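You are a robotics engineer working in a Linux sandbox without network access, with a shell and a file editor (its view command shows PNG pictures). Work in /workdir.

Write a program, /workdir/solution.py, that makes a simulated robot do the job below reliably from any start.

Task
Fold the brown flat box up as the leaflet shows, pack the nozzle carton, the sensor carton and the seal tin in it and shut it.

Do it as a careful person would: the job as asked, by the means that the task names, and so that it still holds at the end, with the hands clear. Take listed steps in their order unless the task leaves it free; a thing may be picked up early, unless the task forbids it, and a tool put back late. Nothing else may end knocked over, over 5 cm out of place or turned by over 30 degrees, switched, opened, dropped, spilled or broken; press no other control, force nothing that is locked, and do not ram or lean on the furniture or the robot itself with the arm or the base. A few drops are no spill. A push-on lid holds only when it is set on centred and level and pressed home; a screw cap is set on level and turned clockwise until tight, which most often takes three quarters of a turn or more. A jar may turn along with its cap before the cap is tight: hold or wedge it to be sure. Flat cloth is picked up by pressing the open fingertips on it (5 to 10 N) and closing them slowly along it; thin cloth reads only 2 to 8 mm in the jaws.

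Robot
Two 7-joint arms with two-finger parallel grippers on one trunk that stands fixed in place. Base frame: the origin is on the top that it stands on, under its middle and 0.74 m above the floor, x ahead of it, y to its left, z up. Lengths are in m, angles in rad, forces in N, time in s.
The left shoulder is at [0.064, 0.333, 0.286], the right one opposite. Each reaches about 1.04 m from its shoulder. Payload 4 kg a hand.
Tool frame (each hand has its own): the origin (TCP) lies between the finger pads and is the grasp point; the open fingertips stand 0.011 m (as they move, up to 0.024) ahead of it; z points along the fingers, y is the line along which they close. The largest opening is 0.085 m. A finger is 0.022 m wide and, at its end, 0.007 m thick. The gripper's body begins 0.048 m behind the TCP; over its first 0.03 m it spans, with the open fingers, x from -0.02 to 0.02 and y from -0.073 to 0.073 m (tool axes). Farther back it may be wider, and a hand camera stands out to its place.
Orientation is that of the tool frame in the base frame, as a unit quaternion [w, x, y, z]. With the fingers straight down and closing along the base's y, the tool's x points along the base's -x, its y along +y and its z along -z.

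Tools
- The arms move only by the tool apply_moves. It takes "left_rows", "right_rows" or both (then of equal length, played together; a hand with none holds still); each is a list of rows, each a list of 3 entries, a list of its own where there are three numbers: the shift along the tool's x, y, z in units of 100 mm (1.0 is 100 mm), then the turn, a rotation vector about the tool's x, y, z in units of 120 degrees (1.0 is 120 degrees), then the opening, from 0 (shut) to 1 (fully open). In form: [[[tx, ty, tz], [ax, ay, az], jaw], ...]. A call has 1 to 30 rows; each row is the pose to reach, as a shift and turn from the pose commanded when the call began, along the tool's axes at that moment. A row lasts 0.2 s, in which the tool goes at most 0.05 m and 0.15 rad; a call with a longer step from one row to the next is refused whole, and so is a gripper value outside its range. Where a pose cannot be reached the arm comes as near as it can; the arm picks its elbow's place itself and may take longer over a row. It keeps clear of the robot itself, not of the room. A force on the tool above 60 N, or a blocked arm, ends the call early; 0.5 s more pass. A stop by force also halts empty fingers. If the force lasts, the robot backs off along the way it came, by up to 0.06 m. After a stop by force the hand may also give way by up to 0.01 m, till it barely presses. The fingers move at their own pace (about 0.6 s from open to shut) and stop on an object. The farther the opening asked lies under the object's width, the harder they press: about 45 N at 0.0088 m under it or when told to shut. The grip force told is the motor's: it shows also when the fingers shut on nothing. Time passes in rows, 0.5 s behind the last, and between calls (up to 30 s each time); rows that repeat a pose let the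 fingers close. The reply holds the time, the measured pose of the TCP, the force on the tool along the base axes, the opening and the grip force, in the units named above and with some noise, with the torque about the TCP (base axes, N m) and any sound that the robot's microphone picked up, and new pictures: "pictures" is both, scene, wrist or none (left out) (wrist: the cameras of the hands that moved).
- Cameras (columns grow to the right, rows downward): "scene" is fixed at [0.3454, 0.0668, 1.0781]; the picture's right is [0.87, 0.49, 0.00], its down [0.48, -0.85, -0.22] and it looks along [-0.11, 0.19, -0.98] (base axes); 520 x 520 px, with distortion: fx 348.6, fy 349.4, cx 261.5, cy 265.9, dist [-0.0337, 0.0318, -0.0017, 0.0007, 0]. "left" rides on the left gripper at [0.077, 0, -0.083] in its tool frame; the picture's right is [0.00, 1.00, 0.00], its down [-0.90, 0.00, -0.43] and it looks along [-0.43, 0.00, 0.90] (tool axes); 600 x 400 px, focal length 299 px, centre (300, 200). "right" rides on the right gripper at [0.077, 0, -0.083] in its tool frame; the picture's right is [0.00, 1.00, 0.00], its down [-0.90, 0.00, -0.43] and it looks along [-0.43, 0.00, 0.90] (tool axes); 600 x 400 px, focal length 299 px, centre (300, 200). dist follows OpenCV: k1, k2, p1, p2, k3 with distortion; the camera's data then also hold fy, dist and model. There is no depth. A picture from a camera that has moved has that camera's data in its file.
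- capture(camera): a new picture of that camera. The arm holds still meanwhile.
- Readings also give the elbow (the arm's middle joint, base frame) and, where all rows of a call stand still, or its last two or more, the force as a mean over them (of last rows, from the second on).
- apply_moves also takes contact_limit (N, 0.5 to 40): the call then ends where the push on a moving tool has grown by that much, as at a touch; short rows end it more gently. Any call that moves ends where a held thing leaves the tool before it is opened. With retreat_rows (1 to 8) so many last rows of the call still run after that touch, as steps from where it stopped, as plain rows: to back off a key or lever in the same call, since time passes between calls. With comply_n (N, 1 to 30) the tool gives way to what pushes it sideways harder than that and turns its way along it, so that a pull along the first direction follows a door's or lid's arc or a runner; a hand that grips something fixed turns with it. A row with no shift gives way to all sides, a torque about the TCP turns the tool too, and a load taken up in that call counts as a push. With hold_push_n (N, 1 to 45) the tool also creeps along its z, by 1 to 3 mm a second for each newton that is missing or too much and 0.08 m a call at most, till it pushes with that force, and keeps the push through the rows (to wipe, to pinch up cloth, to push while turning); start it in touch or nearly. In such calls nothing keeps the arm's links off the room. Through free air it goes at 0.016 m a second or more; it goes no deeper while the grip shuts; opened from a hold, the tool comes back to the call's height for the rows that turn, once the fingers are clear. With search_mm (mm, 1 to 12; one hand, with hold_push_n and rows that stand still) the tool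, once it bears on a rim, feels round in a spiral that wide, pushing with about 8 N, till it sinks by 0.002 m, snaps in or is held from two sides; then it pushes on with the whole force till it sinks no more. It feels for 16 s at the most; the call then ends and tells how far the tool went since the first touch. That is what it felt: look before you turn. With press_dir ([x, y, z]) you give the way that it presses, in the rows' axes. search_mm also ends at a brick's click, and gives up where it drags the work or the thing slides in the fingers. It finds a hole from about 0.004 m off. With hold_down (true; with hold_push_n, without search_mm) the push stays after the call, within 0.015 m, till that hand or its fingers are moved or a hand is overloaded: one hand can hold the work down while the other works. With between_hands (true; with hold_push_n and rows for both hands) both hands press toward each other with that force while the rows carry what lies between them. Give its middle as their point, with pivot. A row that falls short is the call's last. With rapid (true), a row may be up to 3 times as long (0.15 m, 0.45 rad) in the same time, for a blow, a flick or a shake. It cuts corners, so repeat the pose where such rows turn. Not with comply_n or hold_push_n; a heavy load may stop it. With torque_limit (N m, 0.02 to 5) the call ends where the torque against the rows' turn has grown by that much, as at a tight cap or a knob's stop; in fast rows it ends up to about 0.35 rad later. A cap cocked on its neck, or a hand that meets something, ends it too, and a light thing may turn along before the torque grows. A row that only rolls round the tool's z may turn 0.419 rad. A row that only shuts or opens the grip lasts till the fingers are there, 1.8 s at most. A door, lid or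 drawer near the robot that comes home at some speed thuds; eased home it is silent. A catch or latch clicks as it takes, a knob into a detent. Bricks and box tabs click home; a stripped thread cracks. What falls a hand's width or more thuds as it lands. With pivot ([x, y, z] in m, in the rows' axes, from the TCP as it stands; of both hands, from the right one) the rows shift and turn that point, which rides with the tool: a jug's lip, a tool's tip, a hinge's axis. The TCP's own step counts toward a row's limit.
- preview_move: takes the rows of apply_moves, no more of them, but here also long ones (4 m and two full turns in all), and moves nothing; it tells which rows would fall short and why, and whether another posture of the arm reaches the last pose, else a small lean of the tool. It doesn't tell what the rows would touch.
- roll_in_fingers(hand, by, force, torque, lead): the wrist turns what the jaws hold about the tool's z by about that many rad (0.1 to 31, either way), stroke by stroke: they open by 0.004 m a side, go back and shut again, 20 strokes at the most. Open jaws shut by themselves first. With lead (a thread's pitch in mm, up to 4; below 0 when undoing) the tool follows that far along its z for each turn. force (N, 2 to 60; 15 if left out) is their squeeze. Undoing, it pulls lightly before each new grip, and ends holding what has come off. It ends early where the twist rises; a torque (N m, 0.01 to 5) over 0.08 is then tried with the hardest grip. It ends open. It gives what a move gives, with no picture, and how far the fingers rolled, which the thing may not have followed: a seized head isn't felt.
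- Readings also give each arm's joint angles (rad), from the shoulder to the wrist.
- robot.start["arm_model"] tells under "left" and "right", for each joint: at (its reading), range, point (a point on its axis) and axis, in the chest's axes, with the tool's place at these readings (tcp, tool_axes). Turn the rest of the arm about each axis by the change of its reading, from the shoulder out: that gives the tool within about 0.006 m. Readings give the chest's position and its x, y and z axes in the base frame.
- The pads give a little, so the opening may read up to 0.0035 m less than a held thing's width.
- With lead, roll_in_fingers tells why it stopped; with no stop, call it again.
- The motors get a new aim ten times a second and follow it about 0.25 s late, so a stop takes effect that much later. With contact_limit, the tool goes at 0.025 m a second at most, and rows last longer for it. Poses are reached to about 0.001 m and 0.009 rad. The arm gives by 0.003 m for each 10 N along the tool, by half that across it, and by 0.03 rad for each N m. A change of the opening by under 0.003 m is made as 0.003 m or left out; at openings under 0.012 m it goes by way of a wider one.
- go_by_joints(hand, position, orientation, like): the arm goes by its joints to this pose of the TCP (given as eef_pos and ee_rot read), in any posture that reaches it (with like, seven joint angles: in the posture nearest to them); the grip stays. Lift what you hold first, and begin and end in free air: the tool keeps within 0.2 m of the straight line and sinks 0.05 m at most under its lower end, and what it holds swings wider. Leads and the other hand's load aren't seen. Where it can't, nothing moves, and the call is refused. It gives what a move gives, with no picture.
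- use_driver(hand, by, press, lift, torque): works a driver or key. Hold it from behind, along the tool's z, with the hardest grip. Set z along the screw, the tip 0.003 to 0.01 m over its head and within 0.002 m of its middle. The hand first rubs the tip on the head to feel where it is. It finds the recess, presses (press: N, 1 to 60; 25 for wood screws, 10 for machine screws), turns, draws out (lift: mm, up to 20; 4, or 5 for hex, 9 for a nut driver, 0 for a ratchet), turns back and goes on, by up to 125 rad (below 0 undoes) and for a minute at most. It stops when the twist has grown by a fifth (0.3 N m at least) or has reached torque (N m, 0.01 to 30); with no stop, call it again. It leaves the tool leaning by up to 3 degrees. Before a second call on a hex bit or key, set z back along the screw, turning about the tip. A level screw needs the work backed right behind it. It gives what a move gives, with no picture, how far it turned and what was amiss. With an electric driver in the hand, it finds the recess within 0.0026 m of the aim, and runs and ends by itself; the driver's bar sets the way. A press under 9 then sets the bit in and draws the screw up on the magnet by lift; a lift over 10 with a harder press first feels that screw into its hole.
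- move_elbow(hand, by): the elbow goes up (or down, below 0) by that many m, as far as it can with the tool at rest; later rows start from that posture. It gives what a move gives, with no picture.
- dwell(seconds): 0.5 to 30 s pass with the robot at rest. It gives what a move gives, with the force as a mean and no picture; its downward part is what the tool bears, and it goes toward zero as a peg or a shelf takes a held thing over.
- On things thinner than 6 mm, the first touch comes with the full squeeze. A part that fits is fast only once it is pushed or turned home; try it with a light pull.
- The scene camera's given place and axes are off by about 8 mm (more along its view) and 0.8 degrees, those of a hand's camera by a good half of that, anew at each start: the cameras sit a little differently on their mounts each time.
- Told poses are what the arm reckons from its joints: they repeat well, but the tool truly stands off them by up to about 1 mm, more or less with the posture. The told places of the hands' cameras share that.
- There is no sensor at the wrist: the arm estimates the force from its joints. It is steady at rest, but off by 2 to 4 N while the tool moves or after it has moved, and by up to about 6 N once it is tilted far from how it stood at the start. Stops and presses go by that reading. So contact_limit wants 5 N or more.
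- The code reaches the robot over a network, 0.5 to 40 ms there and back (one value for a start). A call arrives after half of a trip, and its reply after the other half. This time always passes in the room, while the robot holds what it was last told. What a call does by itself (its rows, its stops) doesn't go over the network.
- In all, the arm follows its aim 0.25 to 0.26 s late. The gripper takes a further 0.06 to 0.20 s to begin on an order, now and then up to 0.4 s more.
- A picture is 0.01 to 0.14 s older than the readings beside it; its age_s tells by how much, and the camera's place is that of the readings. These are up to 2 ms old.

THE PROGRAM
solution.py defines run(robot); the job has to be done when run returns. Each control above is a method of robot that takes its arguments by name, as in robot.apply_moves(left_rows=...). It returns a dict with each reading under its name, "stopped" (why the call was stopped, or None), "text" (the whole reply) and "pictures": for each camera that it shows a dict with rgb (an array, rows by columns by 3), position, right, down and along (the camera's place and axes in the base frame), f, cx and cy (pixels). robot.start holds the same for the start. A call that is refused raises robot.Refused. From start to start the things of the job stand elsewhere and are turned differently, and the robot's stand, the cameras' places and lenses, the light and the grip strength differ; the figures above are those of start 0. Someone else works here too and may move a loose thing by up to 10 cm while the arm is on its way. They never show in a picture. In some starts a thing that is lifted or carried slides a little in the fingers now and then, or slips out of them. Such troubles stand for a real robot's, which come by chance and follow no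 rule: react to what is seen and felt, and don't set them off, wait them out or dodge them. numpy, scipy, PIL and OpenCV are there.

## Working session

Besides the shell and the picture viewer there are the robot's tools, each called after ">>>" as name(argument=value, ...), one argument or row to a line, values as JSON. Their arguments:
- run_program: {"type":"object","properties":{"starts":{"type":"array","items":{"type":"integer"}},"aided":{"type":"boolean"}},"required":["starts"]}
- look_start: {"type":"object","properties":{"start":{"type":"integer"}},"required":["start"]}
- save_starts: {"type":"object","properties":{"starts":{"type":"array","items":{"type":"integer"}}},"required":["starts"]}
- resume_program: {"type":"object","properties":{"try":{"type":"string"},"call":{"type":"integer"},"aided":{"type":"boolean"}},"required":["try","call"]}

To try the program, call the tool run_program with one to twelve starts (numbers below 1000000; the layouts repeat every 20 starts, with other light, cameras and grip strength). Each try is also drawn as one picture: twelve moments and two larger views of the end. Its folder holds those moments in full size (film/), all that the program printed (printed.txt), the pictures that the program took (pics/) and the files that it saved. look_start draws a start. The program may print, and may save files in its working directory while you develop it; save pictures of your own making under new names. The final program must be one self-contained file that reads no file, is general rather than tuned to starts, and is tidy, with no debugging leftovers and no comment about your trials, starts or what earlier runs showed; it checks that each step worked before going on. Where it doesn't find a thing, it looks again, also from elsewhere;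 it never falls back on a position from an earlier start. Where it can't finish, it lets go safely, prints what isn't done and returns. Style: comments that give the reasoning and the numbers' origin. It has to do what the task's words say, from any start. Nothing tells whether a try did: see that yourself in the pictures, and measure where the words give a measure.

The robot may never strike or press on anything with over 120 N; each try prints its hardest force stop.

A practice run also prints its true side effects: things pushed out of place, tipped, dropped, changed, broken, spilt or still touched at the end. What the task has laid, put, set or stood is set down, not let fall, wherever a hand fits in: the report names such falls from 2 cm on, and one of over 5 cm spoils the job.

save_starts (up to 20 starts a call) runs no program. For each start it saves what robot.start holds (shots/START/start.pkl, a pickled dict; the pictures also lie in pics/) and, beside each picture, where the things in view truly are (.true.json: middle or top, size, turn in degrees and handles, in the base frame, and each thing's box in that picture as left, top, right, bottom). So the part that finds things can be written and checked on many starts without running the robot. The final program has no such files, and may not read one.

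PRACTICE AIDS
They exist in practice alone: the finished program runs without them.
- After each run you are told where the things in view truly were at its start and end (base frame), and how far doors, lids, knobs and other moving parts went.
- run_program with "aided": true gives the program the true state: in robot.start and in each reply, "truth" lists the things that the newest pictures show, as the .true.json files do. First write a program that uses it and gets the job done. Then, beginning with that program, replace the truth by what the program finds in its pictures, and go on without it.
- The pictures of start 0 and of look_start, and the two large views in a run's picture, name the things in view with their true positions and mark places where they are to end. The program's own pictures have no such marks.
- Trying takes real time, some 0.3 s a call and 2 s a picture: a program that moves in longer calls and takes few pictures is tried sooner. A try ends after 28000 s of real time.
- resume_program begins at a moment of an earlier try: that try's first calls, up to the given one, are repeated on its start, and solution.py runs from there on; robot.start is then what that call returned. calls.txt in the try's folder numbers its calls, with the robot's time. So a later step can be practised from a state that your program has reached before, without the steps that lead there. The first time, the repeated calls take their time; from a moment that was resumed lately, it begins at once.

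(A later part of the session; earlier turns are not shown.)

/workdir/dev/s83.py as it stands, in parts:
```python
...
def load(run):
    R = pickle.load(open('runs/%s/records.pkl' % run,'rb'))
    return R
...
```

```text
truly, at the end (base frame, m): brown flat box middle [0.245, -0.301, 0.002], turned 166.0 degrees; nozzle carton middle [0.283, -0.3, 0.013], turned 167.0 degrees; brown flat box inside top [0.245, -0.303, 0.003], turned 166.0 degrees; sensor carton middle [0.249, -0.35, 0.013], turned -14.0 degrees; seal tin middle [0.208, -0.282, 0.013], turned 0.0 degrees; brown flat box wall top middle [0.264, -0.225, 0.051], turned to 81.0 degrees (shut 90.0, open 0.0); brown flat box lid middle [0.244, -0.308, 0.051], turned to 91.8 degrees (shut 90.0, open 0.0); brown flat box left lid wing middle [0.322, -0.323, 0.032], turned to 95.2 degrees (shut 90.0, open 0.0); brown flat box lid flap middle [0.262, -0.232, 0.032], turned to 87.9 degrees (shut 90.0, open 0.0); brown flat box left side middle [0.329, -0.321, 0.026], turned to 89.7 degrees (shut 90.0, open 0.0); brown flat box inner wall middle [0.263, -0.228, 0.027], turned to 98.1 degrees (shut 90.0, open 0.0); brown flat box front wall middle [0.265, -0.221, 0.026], turned to 89.5 degrees (shut 90.0, open 0.0); leaflet middle [0.419, -0.105, 0.133], turned -73.0 degrees; brown flat box left back ear middle [0.285, -0.39, 0.026], turned to 92.3 degrees (shut 90.0, open 0.0); brown flat box right lid wing middle [0.166, -0.285, 0.032], turned to 94.1 degrees (shut 90.0, open 0.0); brown flat box back wall middle [0.226, -0.381, 0.026], turned to 87.7 degrees (shut 90.0, open 0.0)
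truly, parts that move: brown flat box left front ear turns from 90 (shut) to 0 (open) degrees: -0 at the start, -73.9 to 163.2 on the way, 89.6 at the end; brown flat box left side turns from 90 (shut) to 0 (open) degrees: 0 at the start, 0 to 160.7 on the way, 89.7 at the end; brown flat box left lid wing turns from 90 (shut) to 0 (open) degrees: 0 at the start, 0 to 161.7 on the way, 95.2 at the end; brown flat box left back ear turns from 90 (shut) to 0 (open) degrees: 0 at the start, -77.9 to 163.8 on the way, 92.3 at the end; brown flat box lid flap turns from 90 (shut) to 0 (open) degrees: 0 at the start, -0.1 to 113.1 on the way, 87.9 at the end; brown flat box lid turns from 90 (shut) to 0 (open) degrees: 0 at the start, -0.5 to 91.8 on the way, 91.8 at the end; brown flat box back wall turns from 90 (shut) to 0 (open) degrees: -0 at the start, -0.7 to 90.7 on the way, 87.7 at the end; brown flat box front wall turns from 90 (shut) to 0 (open) degrees: -0 at the start, -0.1 to 90.6 on the way, 89.5 at the end
Looking again: the nozzle carton is not in the fingers.
Looking again: stopped in row 7 (right hand): the arm was blocked (hand on the other arm).
Looking again: stopped in row 18 (right hand): the arm was blocked (hand on the other arm).
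Looking again: stopped in row 13 (right hand): the held thing left the tool.
The box is folded, packed and shut.

start 129: the program ran to its end; ended at 1324 s after 693 calls; force stops 0; side effects: none; picture: runs/086_start129/film.png
truly, at the start (base frame, m): brown flat box middle [0.153, -0.007, 0.002], turned -173.0 degrees; nozzle carton middle [0.187, 0.333, 0.01], turned -164.0 degrees; brown flat box inside top [0.153, -0.009, 0.003], turned -173.0 degrees; sensor carton middle [0.31, -0.507, 0.01], turned 53.0 degrees; seal tin middle [0.104, 0.237, 0.01], turned -148.0 degrees; leaflet middle [0.439, 0.006, 0.133], turned -87.0 degrees; brown flat box left back ear middle [0.275, -0.099, 0.002], turned to 0.0 degrees (shut 90.0, open 0.0); brown flat box left lid wing middle [0.277, -0.204, 0.002], turned to 0.0 degrees (shut 90.0, open 0.0); brown flat box left front ear middle [0.251, 0.113, 0.002], turned to -0.0 degrees (shut 90.0, open 0.0); brown flat box left side middle [0.264, 0.006, 0.002], turned to 0.0 degrees (shut 90.0, open 0.0); brown flat box lid middle [0.177, -0.213, 0.002], turned to 0.0 degrees (shut 90.0, open 0.0); brown flat box back wall middle [0.165, -0.112, 0.002], turned to -0.0 degrees (shut 90.0, open 0.0); brown flat box inner wall middle [0.135, 0.154, 0.002], turned to 0.0 degrees (shut 90.0, open 0.0); brown flat box wall top middle [0.138, 0.126, 0.002], turned to -0.0 degrees (shut 90.0, open 0.0); brown flat box front wall middle [0.141, 0.099, 0.002], turned to -0.0 degrees (shut 90.0, open 0.0); brown flat box lid flap middle [0.188, -0.309, 0.002], turned to 0.0 degrees (shut 90.0, open 0.0)
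truly, at the end (base frame, m): brown flat box inside top [0.171, -0.028, 0.003], turned -173.0 degrees; brown flat box back wall middle [0.181, -0.108, 0.026], turned to 87.6 degrees (shut 90.0, open 0.0); brown flat box lid middle [0.171, -0.033, 0.05], turned to 92.8 degrees (shut 90.0, open 0.0); brown flat box left lid wing middle [0.252, -0.02, 0.031], turned to 90.6 degrees (shut 90.0, open 0.0); brown flat box left side middle [0.256, -0.015, 0.026], turned to 91.0 degrees (shut 90.0, open 0.0); brown flat box right lid wing middle [0.091, -0.04, 0.031], turned to 95.7 degrees (shut 90.0, open 0.0); brown flat box right side middle [0.085, -0.037, 0.026], turned to 91.3 degrees (shut 90.0, open 0.0); brown flat box wall top middle [0.161, 0.052, 0.051], turned to 81.5 degrees (shut 90.0, open 0.0); leaflet middle [0.439, 0.006, 0.133], turned -87.0 degrees; brown flat box lid flap middle [0.162, 0.043, 0.03], turned to 87.0 degrees (shut 90.0, open 0.0); brown flat box inner wall middle [0.161, 0.048, 0.027], turned to 97.6 degrees (shut 90.0, open 0.0); brown flat box front wall middle [0.16, 0.055, 0.026], turned to 89.5 degrees (shut 90.0, open 0.0)
truly, parts that move: brown flat box left back ear turns from 90 (shut) to 0 (open) degrees: 0 at the start, -78.5 to 155.9 on the way, 90.3 at the end; brown flat box left lid wing turns from 90 (shut) to 0 (open) degrees: 0 at the start, 0 to 155.6 on the way, 90.6 at the end; brown flat box left front ear turns from 90 (shut) to 0 (open) degrees: -0 at the start, -78.5 to 158.7 on the way, 89.6 at the end; brown flat box left side turns from 90 (shut) to 0 (open) degrees: 0 at the start, 0 to 160.9 on the way, 91 at the end; brown flat box lid turns from 90 (shut) to 0 (open) degrees: 0 at the start, -0.4 to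 92.8 on the way, 92.8 at the end; brown flat box back wall turns from 90 (shut) to 0 (open) degrees: -0 at the start, -0.7 to 90.5 on the way, 87.6 at the end; brown flat box inner wall turns from 90 (shut) to 0 (open) degrees: 0 at the start, 0 to 108 on the way, 97.6 at the end; brown flat box wall top turns from 90 (shut) to 0 (open) degrees: -0 at the start, -0.1 to 97.4 on the way, 81.5 at the end
The box is folded, packed and shut.

start 136: the program ran to its end; ended at 1215 s after 604 calls; force stops 0; side effects: none; picture: runs/086_start136/film.png
truly, at the start (base frame, m): brown flat box middle [0.161, -0.041, 0.002], turned -179.0 degrees; nozzle carton middle [0.252, 0.228, 0.01], turned -94.0 degrees; brown flat box inside top [0.161, -0.043, 0.003], turned -179.0 degrees; sensor carton middle [0.209, -0.514, 0.01], turned 145.0 degrees; leaflet middle [0.393, -0.276, 0.133], turned -95.0 degrees; brown flat box left lid wing middle [0.266, -0.25, 0.002], turned to 0.0 degrees (shut 90.0, open 0.0); brown flat box left front ear middle [0.27, 0.068, 0.002], turned to -0.0 degrees (shut 90.0, open 0.0); brown flat box left back ear middle [0.274, -0.145, 0.002], turned to 0.0 degrees (shut 90.0, open 0.0); brown flat box left side middle [0.272, -0.039, 0.002], turned to 0.0 degrees (shut 90.0, open 0.0); brown flat box lid flap middle [0.167, -0.345, 0.002], turned to 0.0 degrees (shut 90.0, open 0.0); brown flat box lid middle [0.165, -0.248, 0.002], turned to 0.0 degrees (shut 90.0, open 0.0); brown flat box inner wall middle [0.158, 0.12, 0.002], turned to 0.0 degrees (shut 90.0, open 0.0); brown flat box wall top middle [0.159, 0.093, 0.002], turned to -0.0 degrees (shut 90.0, open 0.0); brown flat box front wall middle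 [0.159, 0.065, 0.002], turned to -0.0 degrees (shut 90.0, open 0.0)
truly, at the end (base frame, m): leaflet middle [0.393, -0.276, 0.133], turned -95.0 degrees; brown flat box lid middle [0.2, -0.083, 0.051], turned to 91.5 degrees (shut 90.0, open 0.0); brown flat box left lid wing middle [0.281, -0.08, 0.033], turned to 92.7 degrees (shut 90.0, open 0.0); brown flat box back wall middle [0.2, -0.159, 0.026], turned to 87.8 degrees (shut 90.0, open 0.0); brown flat box left side middle [0.287, -0.076, 0.026], turned to 90.0 degrees (shut 90.0, open 0.0); brown flat box wall top middle [0.2, 0.002, 0.051], turned to 81.2 degrees (shut 90.0, open 0.0); brown flat box right lid wing middle [0.12, -0.08, 0.033], turned to 94.3 degrees (shut 90.0, open 0.0); brown flat box lid flap middle [0.2, -0.006, 0.032], turned to 88.1 degrees (shut 90.0, open 0.0); brown flat box inner wall middle [0.2, -0.002, 0.027], turned to 97.9 degrees (shut 90.0, open 0.0); brown flat box right side middle [0.114, -0.076, 0.026], turned to 91.2 degrees (shut 90.0, open 0.0); brown flat box front wall middle [0.2, 0.005, 0.026], turned to 89.5 degrees (shut 90.0, open 0.0)
truly, parts that move: brown flat box left lid wing turns from 90 (shut) to 0 (open) degrees: 0 at the start, 0 to 158.6 on the way, 92.7 at the end; brown flat box left front ear turns from 90 (shut) to 0 (open) degrees: -0 at the start, -78.9 to 161.2 on the way, 89.6 at the end; brown flat box left back ear turns from 90 (shut) to 0 (open) degrees: 0 at the start, -78.9 to 163.5 on the way, 93.4 at the end; brown flat box left side turns from 90 (shut) to 0 (open) degrees: 0 at the start, 0 to 161.2 on the way, 90 at the end; brown flat box lid flap turns from 90 (shut) to 0 (open) degrees: 0 at the start, -0.1 to 115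 on the way, 88.1 at the end; brown flat box lid turns from 90 (shut) to 0 (open) degrees: 0 at the start, -0.9 to 91.5 on the way, 91.5 at the end; brown flat box inner wall turns from 90 (shut) to 0 (open) degrees: 0 at the start, 0 to 108.4 on the way, 97.9 at the end; brown flat box wall top turns from 90 (shut) to 0 (open) degrees: -0 at the start, -0.3 to 89 on the way, 81.2 at the end
The box is folded, packed and shut.

start 126: the program ran to its end; ended at 1145 s after 557 calls; force stops 1, the hardest at 60 N; side effects: none; picture: runs/086_start126/film.png
truly, at the start (base frame, m): brown flat box middle [0.155, 0.162, 0.002], turned 179.0 degrees; nozzle carton middle [0.273, 0.38, 0.01], turned 118.0 degrees; sensor carton middle [0.027, -0.197, 0.01], turned 17.0 degrees; seal tin middle [0.191, 0.504, 0.01], turned -48.0 degrees; leaflet middle [0.476, 0.032, 0.133], turned -89.0 degrees; brown flat box left back ear middle [0.265, 0.055, 0.002], turned to 0.0 degrees (shut 90.0, open 0.0); brown flat box left side middle [0.266, 0.16, 0.002], turned to 0.0 degrees (shut 90.0, open 0.0); brown flat box left lid wing middle [0.253, -0.05, 0.002], turned to 0.0 degrees (shut 90.0, open 0.0); brown flat box back wall middle [0.154, 0.056, 0.002], turned to -0.0 degrees (shut 90.0, open 0.0); brown flat box left front ear middle [0.268, 0.268, 0.002], turned to -0.0 degrees (shut 90.0, open 0.0); brown flat box lid middle [0.152, -0.045, 0.002], turned to 0.0 degrees (shut 90.0, open 0.0); brown flat box front wall middle [0.157, 0.268, 0.002], turned to -0.0 degrees (shut 90.0, open 0.0); brown flat box lid flap middle [0.151, -0.142, 0.002], turned to 0.0 degrees (shut 90.0, open 0.0); brown flat box wall top middle [0.157, 0.296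, 0.002], turned to -0.0 degrees (shut 90.0, open 0.0); brown flat box right back ear middle [0.043, 0.058, 0.002], turned to 0.0 degrees (shut 90.0, open 0.0); brown flat box inner wall middle [0.157, 0.323, 0.002], turned to 0.0 degrees (shut 90.0, open 0.0)
truly, at the end (base frame, m): brown flat box inside top [0.25, 0.047, 0.003], turned 180.0 degrees; brown flat box back wall middle [0.25, -0.034, 0.026], turned to 87.7 degrees (shut 90.0, open 0.0); brown flat box lid middle [0.25, 0.042, 0.051], turned to 92.2 degrees (shut 90.0, open 0.0); leaflet middle [0.476, 0.032, 0.133], turned -89.0 degrees; brown flat box left lid wing middle [0.331, 0.045, 0.032], turned to 91.7 degrees (shut 90.0, open 0.0); brown flat box left side middle [0.335, 0.049, 0.026], turned to 91.4 degrees (shut 90.0, open 0.0); brown flat box right lid wing middle [0.169, 0.045, 0.032], turned to 95.0 degrees (shut 90.0, open 0.0); brown flat box right side middle [0.163, 0.049, 0.026], turned to 90.8 degrees (shut 90.0, open 0.0); brown flat box wall top middle [0.25, 0.128, 0.051], turned to 81.8 degrees (shut 90.0, open 0.0); brown flat box inner wall middle [0.25, 0.124, 0.027], turned to 97.2 degrees (shut 90.0, open 0.0); brown flat box front wall middle [0.25, 0.131, 0.026], turned to 89.5 degrees (shut 90.0, open 0.0)
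truly, parts that move: brown flat box left back ear turns from 90 (shut) to 0 (open) degrees: 0 at the start, -78.9 to 161.1 on the way, 92.9 at the end; brown flat box left side turns from 90 (shut) to 0 (open) degrees: 0 at the start, 0 to 161.1 on the way, 91.4 at the end; brown flat box left lid wing turns from 90 (shut) to 0 (open) degrees: 0 at the start, 0 to 157.3 on the way, 91.7 at the end; brown flat box back wall turns from 90 (shut) to 0 (open) degrees: -0 at the start, -0.8 to 90.6 on the way, 87.7 at the end; brown flat box left front ear turns from 90 (shut) to 0 (open) degrees: -0 at the start, -78.9 to 160.4 on the way, 89.6 at the end; brown flat box lid turns from 90 (shut) to 0 (open) degrees: 0 at the start, -0.3 to 92.2 on the way, 92.2 at the end; brown flat box front wall turns from 90 (shut) to 0 (open) degrees: -0 at the start, -0 to 90.5 on the way, 89.5 at the end; brown flat box lid flap turns from 90 (shut) to 0 (open) degrees: 0 at the start, -0.1 to 115.2 on the way, 87.5 at the end
Looking again: stopped in row 2 (right hand): the force on the tool passed its limit at 60 N (the readings are from after the stop).
The box is folded, packed and shut.
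```

```bash
cd /workdir; python dev/mont.py 086; python - <<'EOF'
import glob, json, numpy as np
d='runs/086_start127'
for f in sorted(glob.glob(d+'/pics/*.json'), key=lambda f:int(f.split('/')[-1].split('_')[0])):
    j=json.load(open(f))
    if 'position' in j: print(f.split('/')[-1][:-5], np.round(j['position'],2).tolist(), end=' | ')
EOF
echo; ls runs/086_start127/film
```

```text
000_left [0.38, -0.09, 0.42] | 000_scene [-0.18, -0.17, 1.12] | 000_right [0.34, -0.63, 0.35] | 016_left [0.39, 0.5, 0.52] | 019_left [0.35, 0.48, 0.56] | 027_left [0.33, 0.14, 0.56] | 029_left [0.36, 0.13, 0.51] | 033_right [0.39, -0.5, 0.52] | 035_right [0.35, -0.48, 0.56] | 044_right [0.33, -0.14, 0.56] | 046_right [0.36, -0.13, 0.51] | 048_right [0.32, -0.26, 0.38] | 051_right [0.28, -0.04, 0.38] | 054_right [0.06, 0.04, 0.38] | 060_left [0.03, -0.15, 0.42] | 067_left [0.22, -0.18, 0.4] | 070_left [0.28, -0.04, 0.38] | 082_left [-0.04, -0.11, 0.38] | 088_right [0.31, -0.11, 0.4] | 113_left [0.09, -0.2, 0.42] | 116_left [0.32, -0.24, 0.38] | 126_right [0.16, 0.25, 0.2] | 137_right [0.29, -0.23, 0.38] | 140_right [0.19, -0.11, 0.4] | 143_right [0.26, 0.19, 0.42] | 145_right [0.4, 0.24, 0.4] | 151_right [0.15, 0.25, 0.42] | 155_right [0.37, 0.07, 0.4] | 167_right [0.29, -0.23, 0.38] | 170_right [0.19, -0.11, 0.4] | 177_left [0.27, 0.31, 0.42] | 189_left [0.27, 0.45, 0.42] | 193_left [0.4, 0.37, 0.38] | 196_left [0.34, 0.17, 0.4] | 206_right [0.29, -0.23, 0.38] | 208_right [0.23, -0.05, 0.38] | 215_left [0.28, 0.32, 0.42] | 219_left [0.4, 0.38, 0.38] | 222_left [0.3, 0.5, 0.4] | 225_left [0.38, 0.21, 0.4] | 233_right [0.29, -0.23, 0.38] | 235_right [0.23, -0.05, 0.38] | 241_left [0.26, 0.32, 0.42] | 245_left [0.39, 0.28, 0.38] | 249_left [0.3, 0.16, 0.4] | 252_left [0.34, 0.44, 0.4] | 260_right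 [0.29, -0.23, 0.38] | 262_right [0.23, -0.05, 0.38] | 268_left [0.27, 0.31, 0.42] | 275_left [0.33, 0.45, 0.4] | 277_left [0.43, 0.33, 0.38] | 280_left [0.34, 0.17, 0.4] | 288_right [0.29, -0.23, 0.38] | 290_right [0.23, -0.05, 0.38] | 298_left [0.25, 0.32, 0.42] | 302_left [0.39, 0.27, 0.38] | 305_left [0.33, 0.44, 0.4] | 309_left [0.29, 0.12, 0.4] | 318_right [0.29, -0.23, 0.38] | 320_right [0.23, -0.05, 0.38] | 329_left [0.26, 0.32, 0.42] | 337_left [0.29, 0.16, 0.4] | 339_left [0.39, 0.27, 0.38] | 341_left [0.33, 0.44, 0.4] | 354_right [0.29, -0.23, 0.38] | 356_right [0.23, -0.05, 0.38] | 364_left [0.27, 0.31, 0.42] | 374_left [0.27, 0.46, 0.42] | 378_left [0.4, 0.37, 0.38] | 382_left [0.34, 0.17, 0.4] | 390_right [0.29, -0.23, 0.38] | 393_right [0.19, -0.11, 0.4] | 398_left [0.28, 0.31, 0.42] | 406_left [0.34, 0.45, 0.4] | 408_left [0.44, 0.33, 0.38] | 411_left [0.34, 0.17, 0.4] | 417_left [0.16, -0.27, 0.4] | 430_left [0.16, 0.03, 0.42] | 432_left [0.3, 0.1, 0.4] | 434_left [0.27, 0.07, 0.4] | 445_right [-0.04, 0.2, 0.4] | 468_left [0.16, 0.0, 0.42] | 471_left [0.26, 0.06, 0.4] | 478_right [0.09, 0.16, 0.2] | 493_left [0.17, 0.03, 0.42] | 495_left [0.31, 0.1, 0.4] | 498_right [0.42, -0.44, 0.42] | 500_right [0.5, -0.32, 0.42] | 503_right [0.42, -0.6, 0.42] | 508_right [0.28, -0.4, 0.42] | 511_left [0.27, 0.11, 0.39] | 521_right [-0.04, 0.17, 0.4] | 535_left [0.13, 0.03, 0.42] | 537_left [0.27, 0.06, 0.4] | 540_right [0.11, 0.07, 0.4] | 545_left [0.39, 0.24, 0.37] | 561_right [0.18, 0.06, 0.42] | 563_right [0.38, 0.01, 0.38] | 569_left [0.33, 0.16, 0.4] | 574_right [0.26, 0.04, 0.42] | 590_left [0.12, 0.03, 0.42] | 592_left [0.26, 0.06, 0.4] | 602_left [0.17, 0.03, 0.42] | 604_left [0.3, 0.1, 0.4] | 606_left [0.39, 0.34, 0.4] | 608_left [0.37, 0.17, 0.42] | 611_left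 [0.33, 0.46, 0.4] | 613_left [0.51, 0.42, 0.4] | 617_left [0.41, 0.33, 0.22] | 631_right [0.12, 0.17, 0.42] | 640_right [0.21, 0.15, 0.42] | 642_right [0.24, 0.29, 0.4] | 645_right [0.15, 0.17, 0.4] | 651_left [0.35, 0.37, 0.37] | 664_right [0.21, 0.15, 0.42] | 670_right [0.21, 0.0, 0.4] | 676_left [0.35, 0.2, 0.4] | 681_right [0.16, 0.21, 0.42] | 696_left [0.29, 0.13, 0.4] | 699_left [0.17, 0.02, 0.4] | 706_right [0.24, 0.19, 0.42] | 713_left [0.31, 0.42, 0.4] | 724_right [0.21, 0.14, 0.42] | 730_right [0.2, -0.0, 0.4] | 736_right [0.15, 0.17, 0.4] | 744_left [0.44, 0.22, 0.39] | 757_right [0.2, 0.14, 0.42] | 764_right [0.36, 0.15, 0.4] | 770_right [0.29, 0.25, 0.4] | 774_right [0.17, 0.12, 0.42] | 780_right [0.17, -0.03, 0.4] | 784_right [0.24, 0.26, 0.4] | 795_right [0.11, 0.02, 0.42] | 797_right [0.21, -0.1, 0.4] | 801_left [0.1, -0.08, 0.4] | 805_right [0.22, -0.26, 0.4] | 823_left [0.16, 0.03, 0.42] | 826_left [0.25, -0.09, 0.4] | 832_right [0.18, 0.28, 0.4] | 841_right [0.16, -0.04, 0.42] | 844_right [0.36, -0.04, 0.38] | 846_right [0.3, -0.14, 0.39] | 852_left [-0.04, -0.15, 0.4] | 873_right [0.16, -0.04, 0.42] | 876_right [0.26, 0.08, 0.4] | 884_right [0.23, 0.23, 0.38] | 893_right [0.17, -0.01, 0.42] | 895_right [0.27, 0.11, 0.4] | 901_left [0.03, -0.13, 0.38] | 905_right [0.34, -0.14, 0.4] | 926_left [0.17, 0.0, 0.42] | 928_left [0.27, -0.12, 0.4] | 937_right [0.28, -0.29, 0.24] | 955_right [0.16, -0.01, 0.42] | 957_right [0.22, 0.11, 0.4] | 965_right [0.22, -0.62, 0.21] | 983_right [0.16, -0.01, 0.42] | 985_right [0.26, 0.11, 0.4] | 990_right [0.49, -0.38, 0.2] | 1004_right [0.16, -0.01, 0.42] | 1006_right [0.26, 0.11, 0.4] | 1010_right [0.09, 0.13, 0.42] | 1018_right [0.2, 0.07, 0.42] | 1020_right [0.29, 0.15, 0.4] | 1023_left [0.31, 0.4, 0.37] | 1026_right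 [0.21, -0.07, 0.4] | 1037_left [0.2, 0.08, 0.42] | 1040_left [0.34, 0.02, 0.38] | 1045_right [0.3, 0.28, 0.4] | 1055_right [0.35, -0.47, 0.38] | 1058_right [0.26, -0.54, 0.4] | 1062_left [0.29, -0.11, 0.37] | 1084_right [0.35, -0.47, 0.38] | 1086_right [0.38, -0.3, 0.4] | 
00_0s.png
01_48s.png
02_107s.png
03_197s.png
04_308s.png
05_487s.png
06_669s.png
07_870s.png
08_1082s.png
09_1347s.png
10_1655s.png
11_1960s.png
```

View /tmp/mont_086.png

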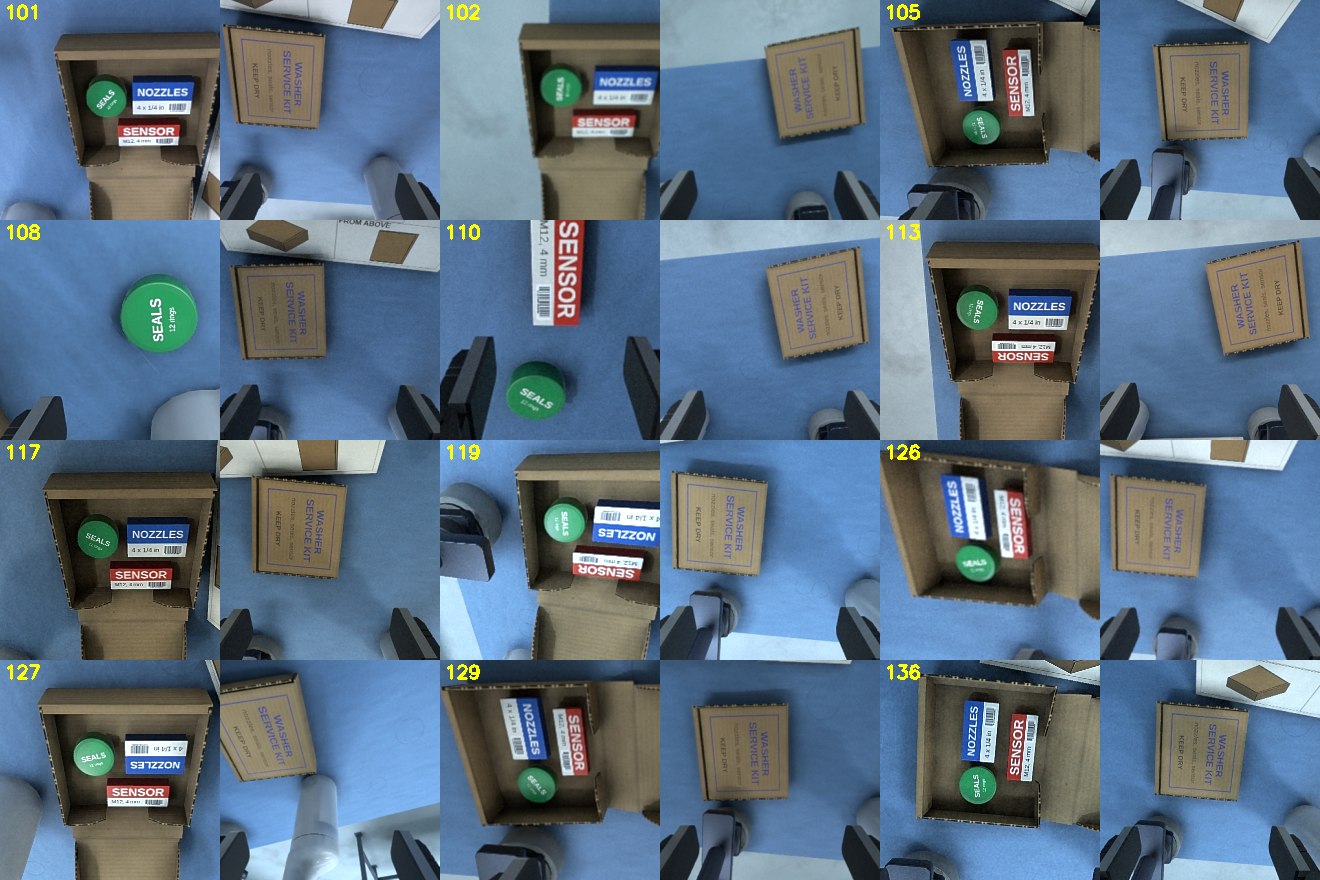

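View /workdir/runs/086_start127/film.png

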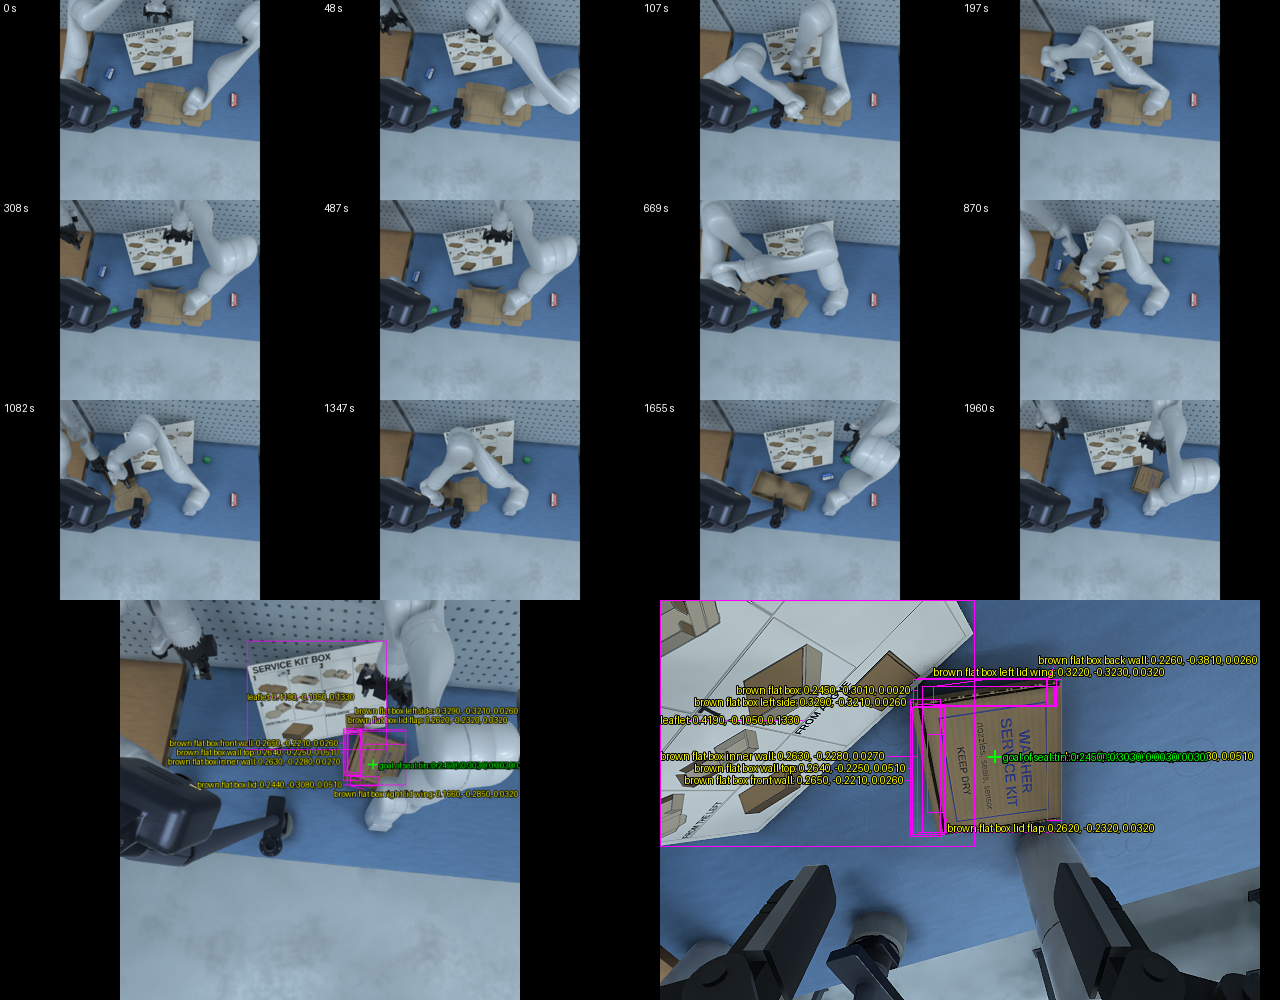

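```bash
cd /workdir; python - <<'EOF'
import cv2, glob, numpy as np
rows=[]
for s in (108,110):
    pics = sorted(glob.glob('runs/086_start%d/pics/*.png'%s), key=lambda f: int(f.split('/')[-1].split('_')[0]))[-10:]
    t=[cv2.resize(cv2.imread(f),(270,180),interpolation=cv2.INTER_AREA) for f in pics]
    rows+=[np.hstack(t[:5]),np.hstack(t[5:])]
cv2.imwrite('/tmp/last.png',np.clip(np.vstack(rows)*1.3,0,255).astype(np.uint8))
EOF
cmp solution.py runs/086_start126/solution.py && echo "solution.py is the file that was run"; grep -n "^import\|^from" solution.py; tail -32 solution.py
```

```text
solution.py is the file that was run
9:import re
10:from collections import Counter, namedtuple
11:from contextlib import suppress
12:from functools import cached_property, lru_cache, partial
13:from itertools import combinations, product
15:import cv2
16:import numpy as np
17:from scipy.optimize import least_squares, minimize
18:from scipy.sparse import coo_matrix
19:from scipy.sparse.csgraph import dijkstra
20:from scipy.spatial import cKDTree
21:from scipy.spatial.transform import Rotation
            arms.rise(hand)

    def work(self):
        for snags in range(20):
            try:
                if snags:
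                    self.let_go()
                if self.room.bench is None:
                    self.survey()
                else:
                    self.look()
                while self.due():
                    self.find_lost()
                    self.step(self.due())
                return
            except Snag as snag:
                print(f"Looking again: {snag}.")
        raise GiveUp("too much has gone wrong")


def run(robot):
    job = Job(robot)
    try:
        job.work()
        print("The box is folded, packed and shut.")
    except GiveUp as reason:
        print(f"Not done, since {reason}. Left to do: {', '.join(sum(job.due(), []))}.")
    finally:
        try:
            job.let_go()
        except Snag as snag:
            print(f"The hands are not clear: {snag}.")
```

View /tmp/last.png

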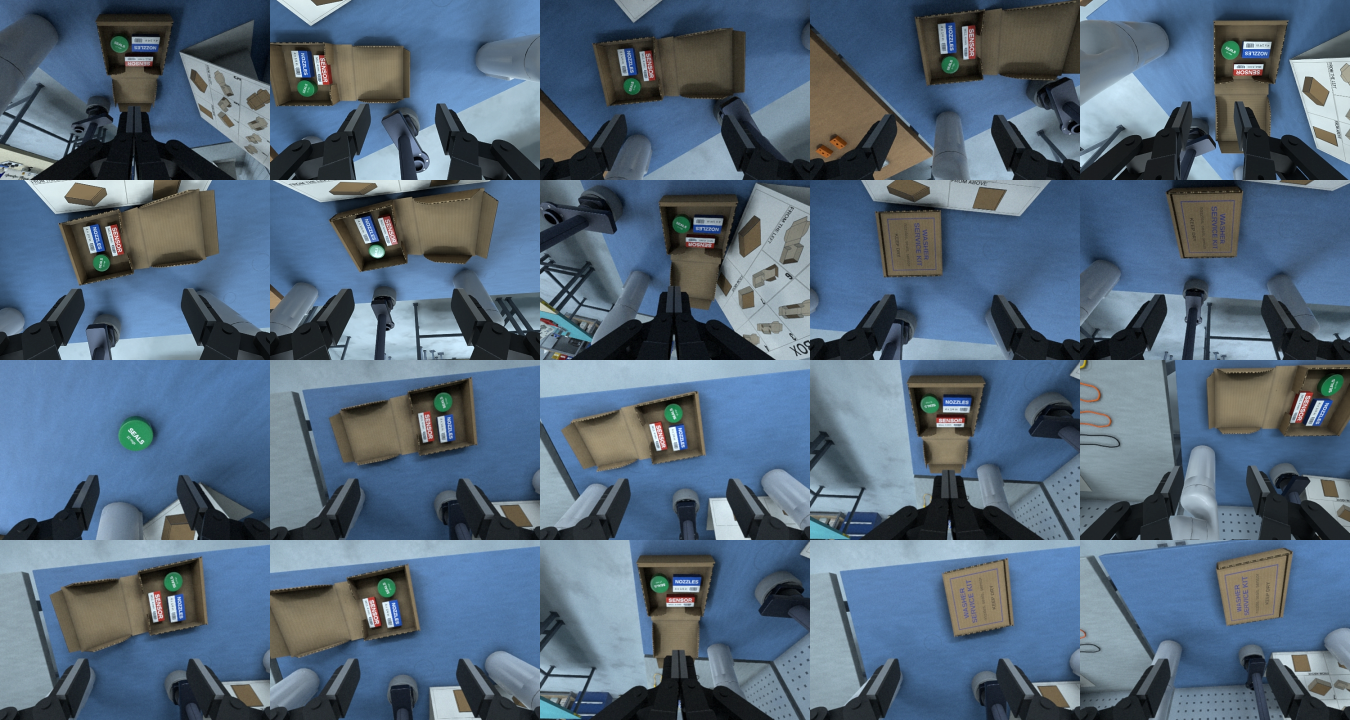

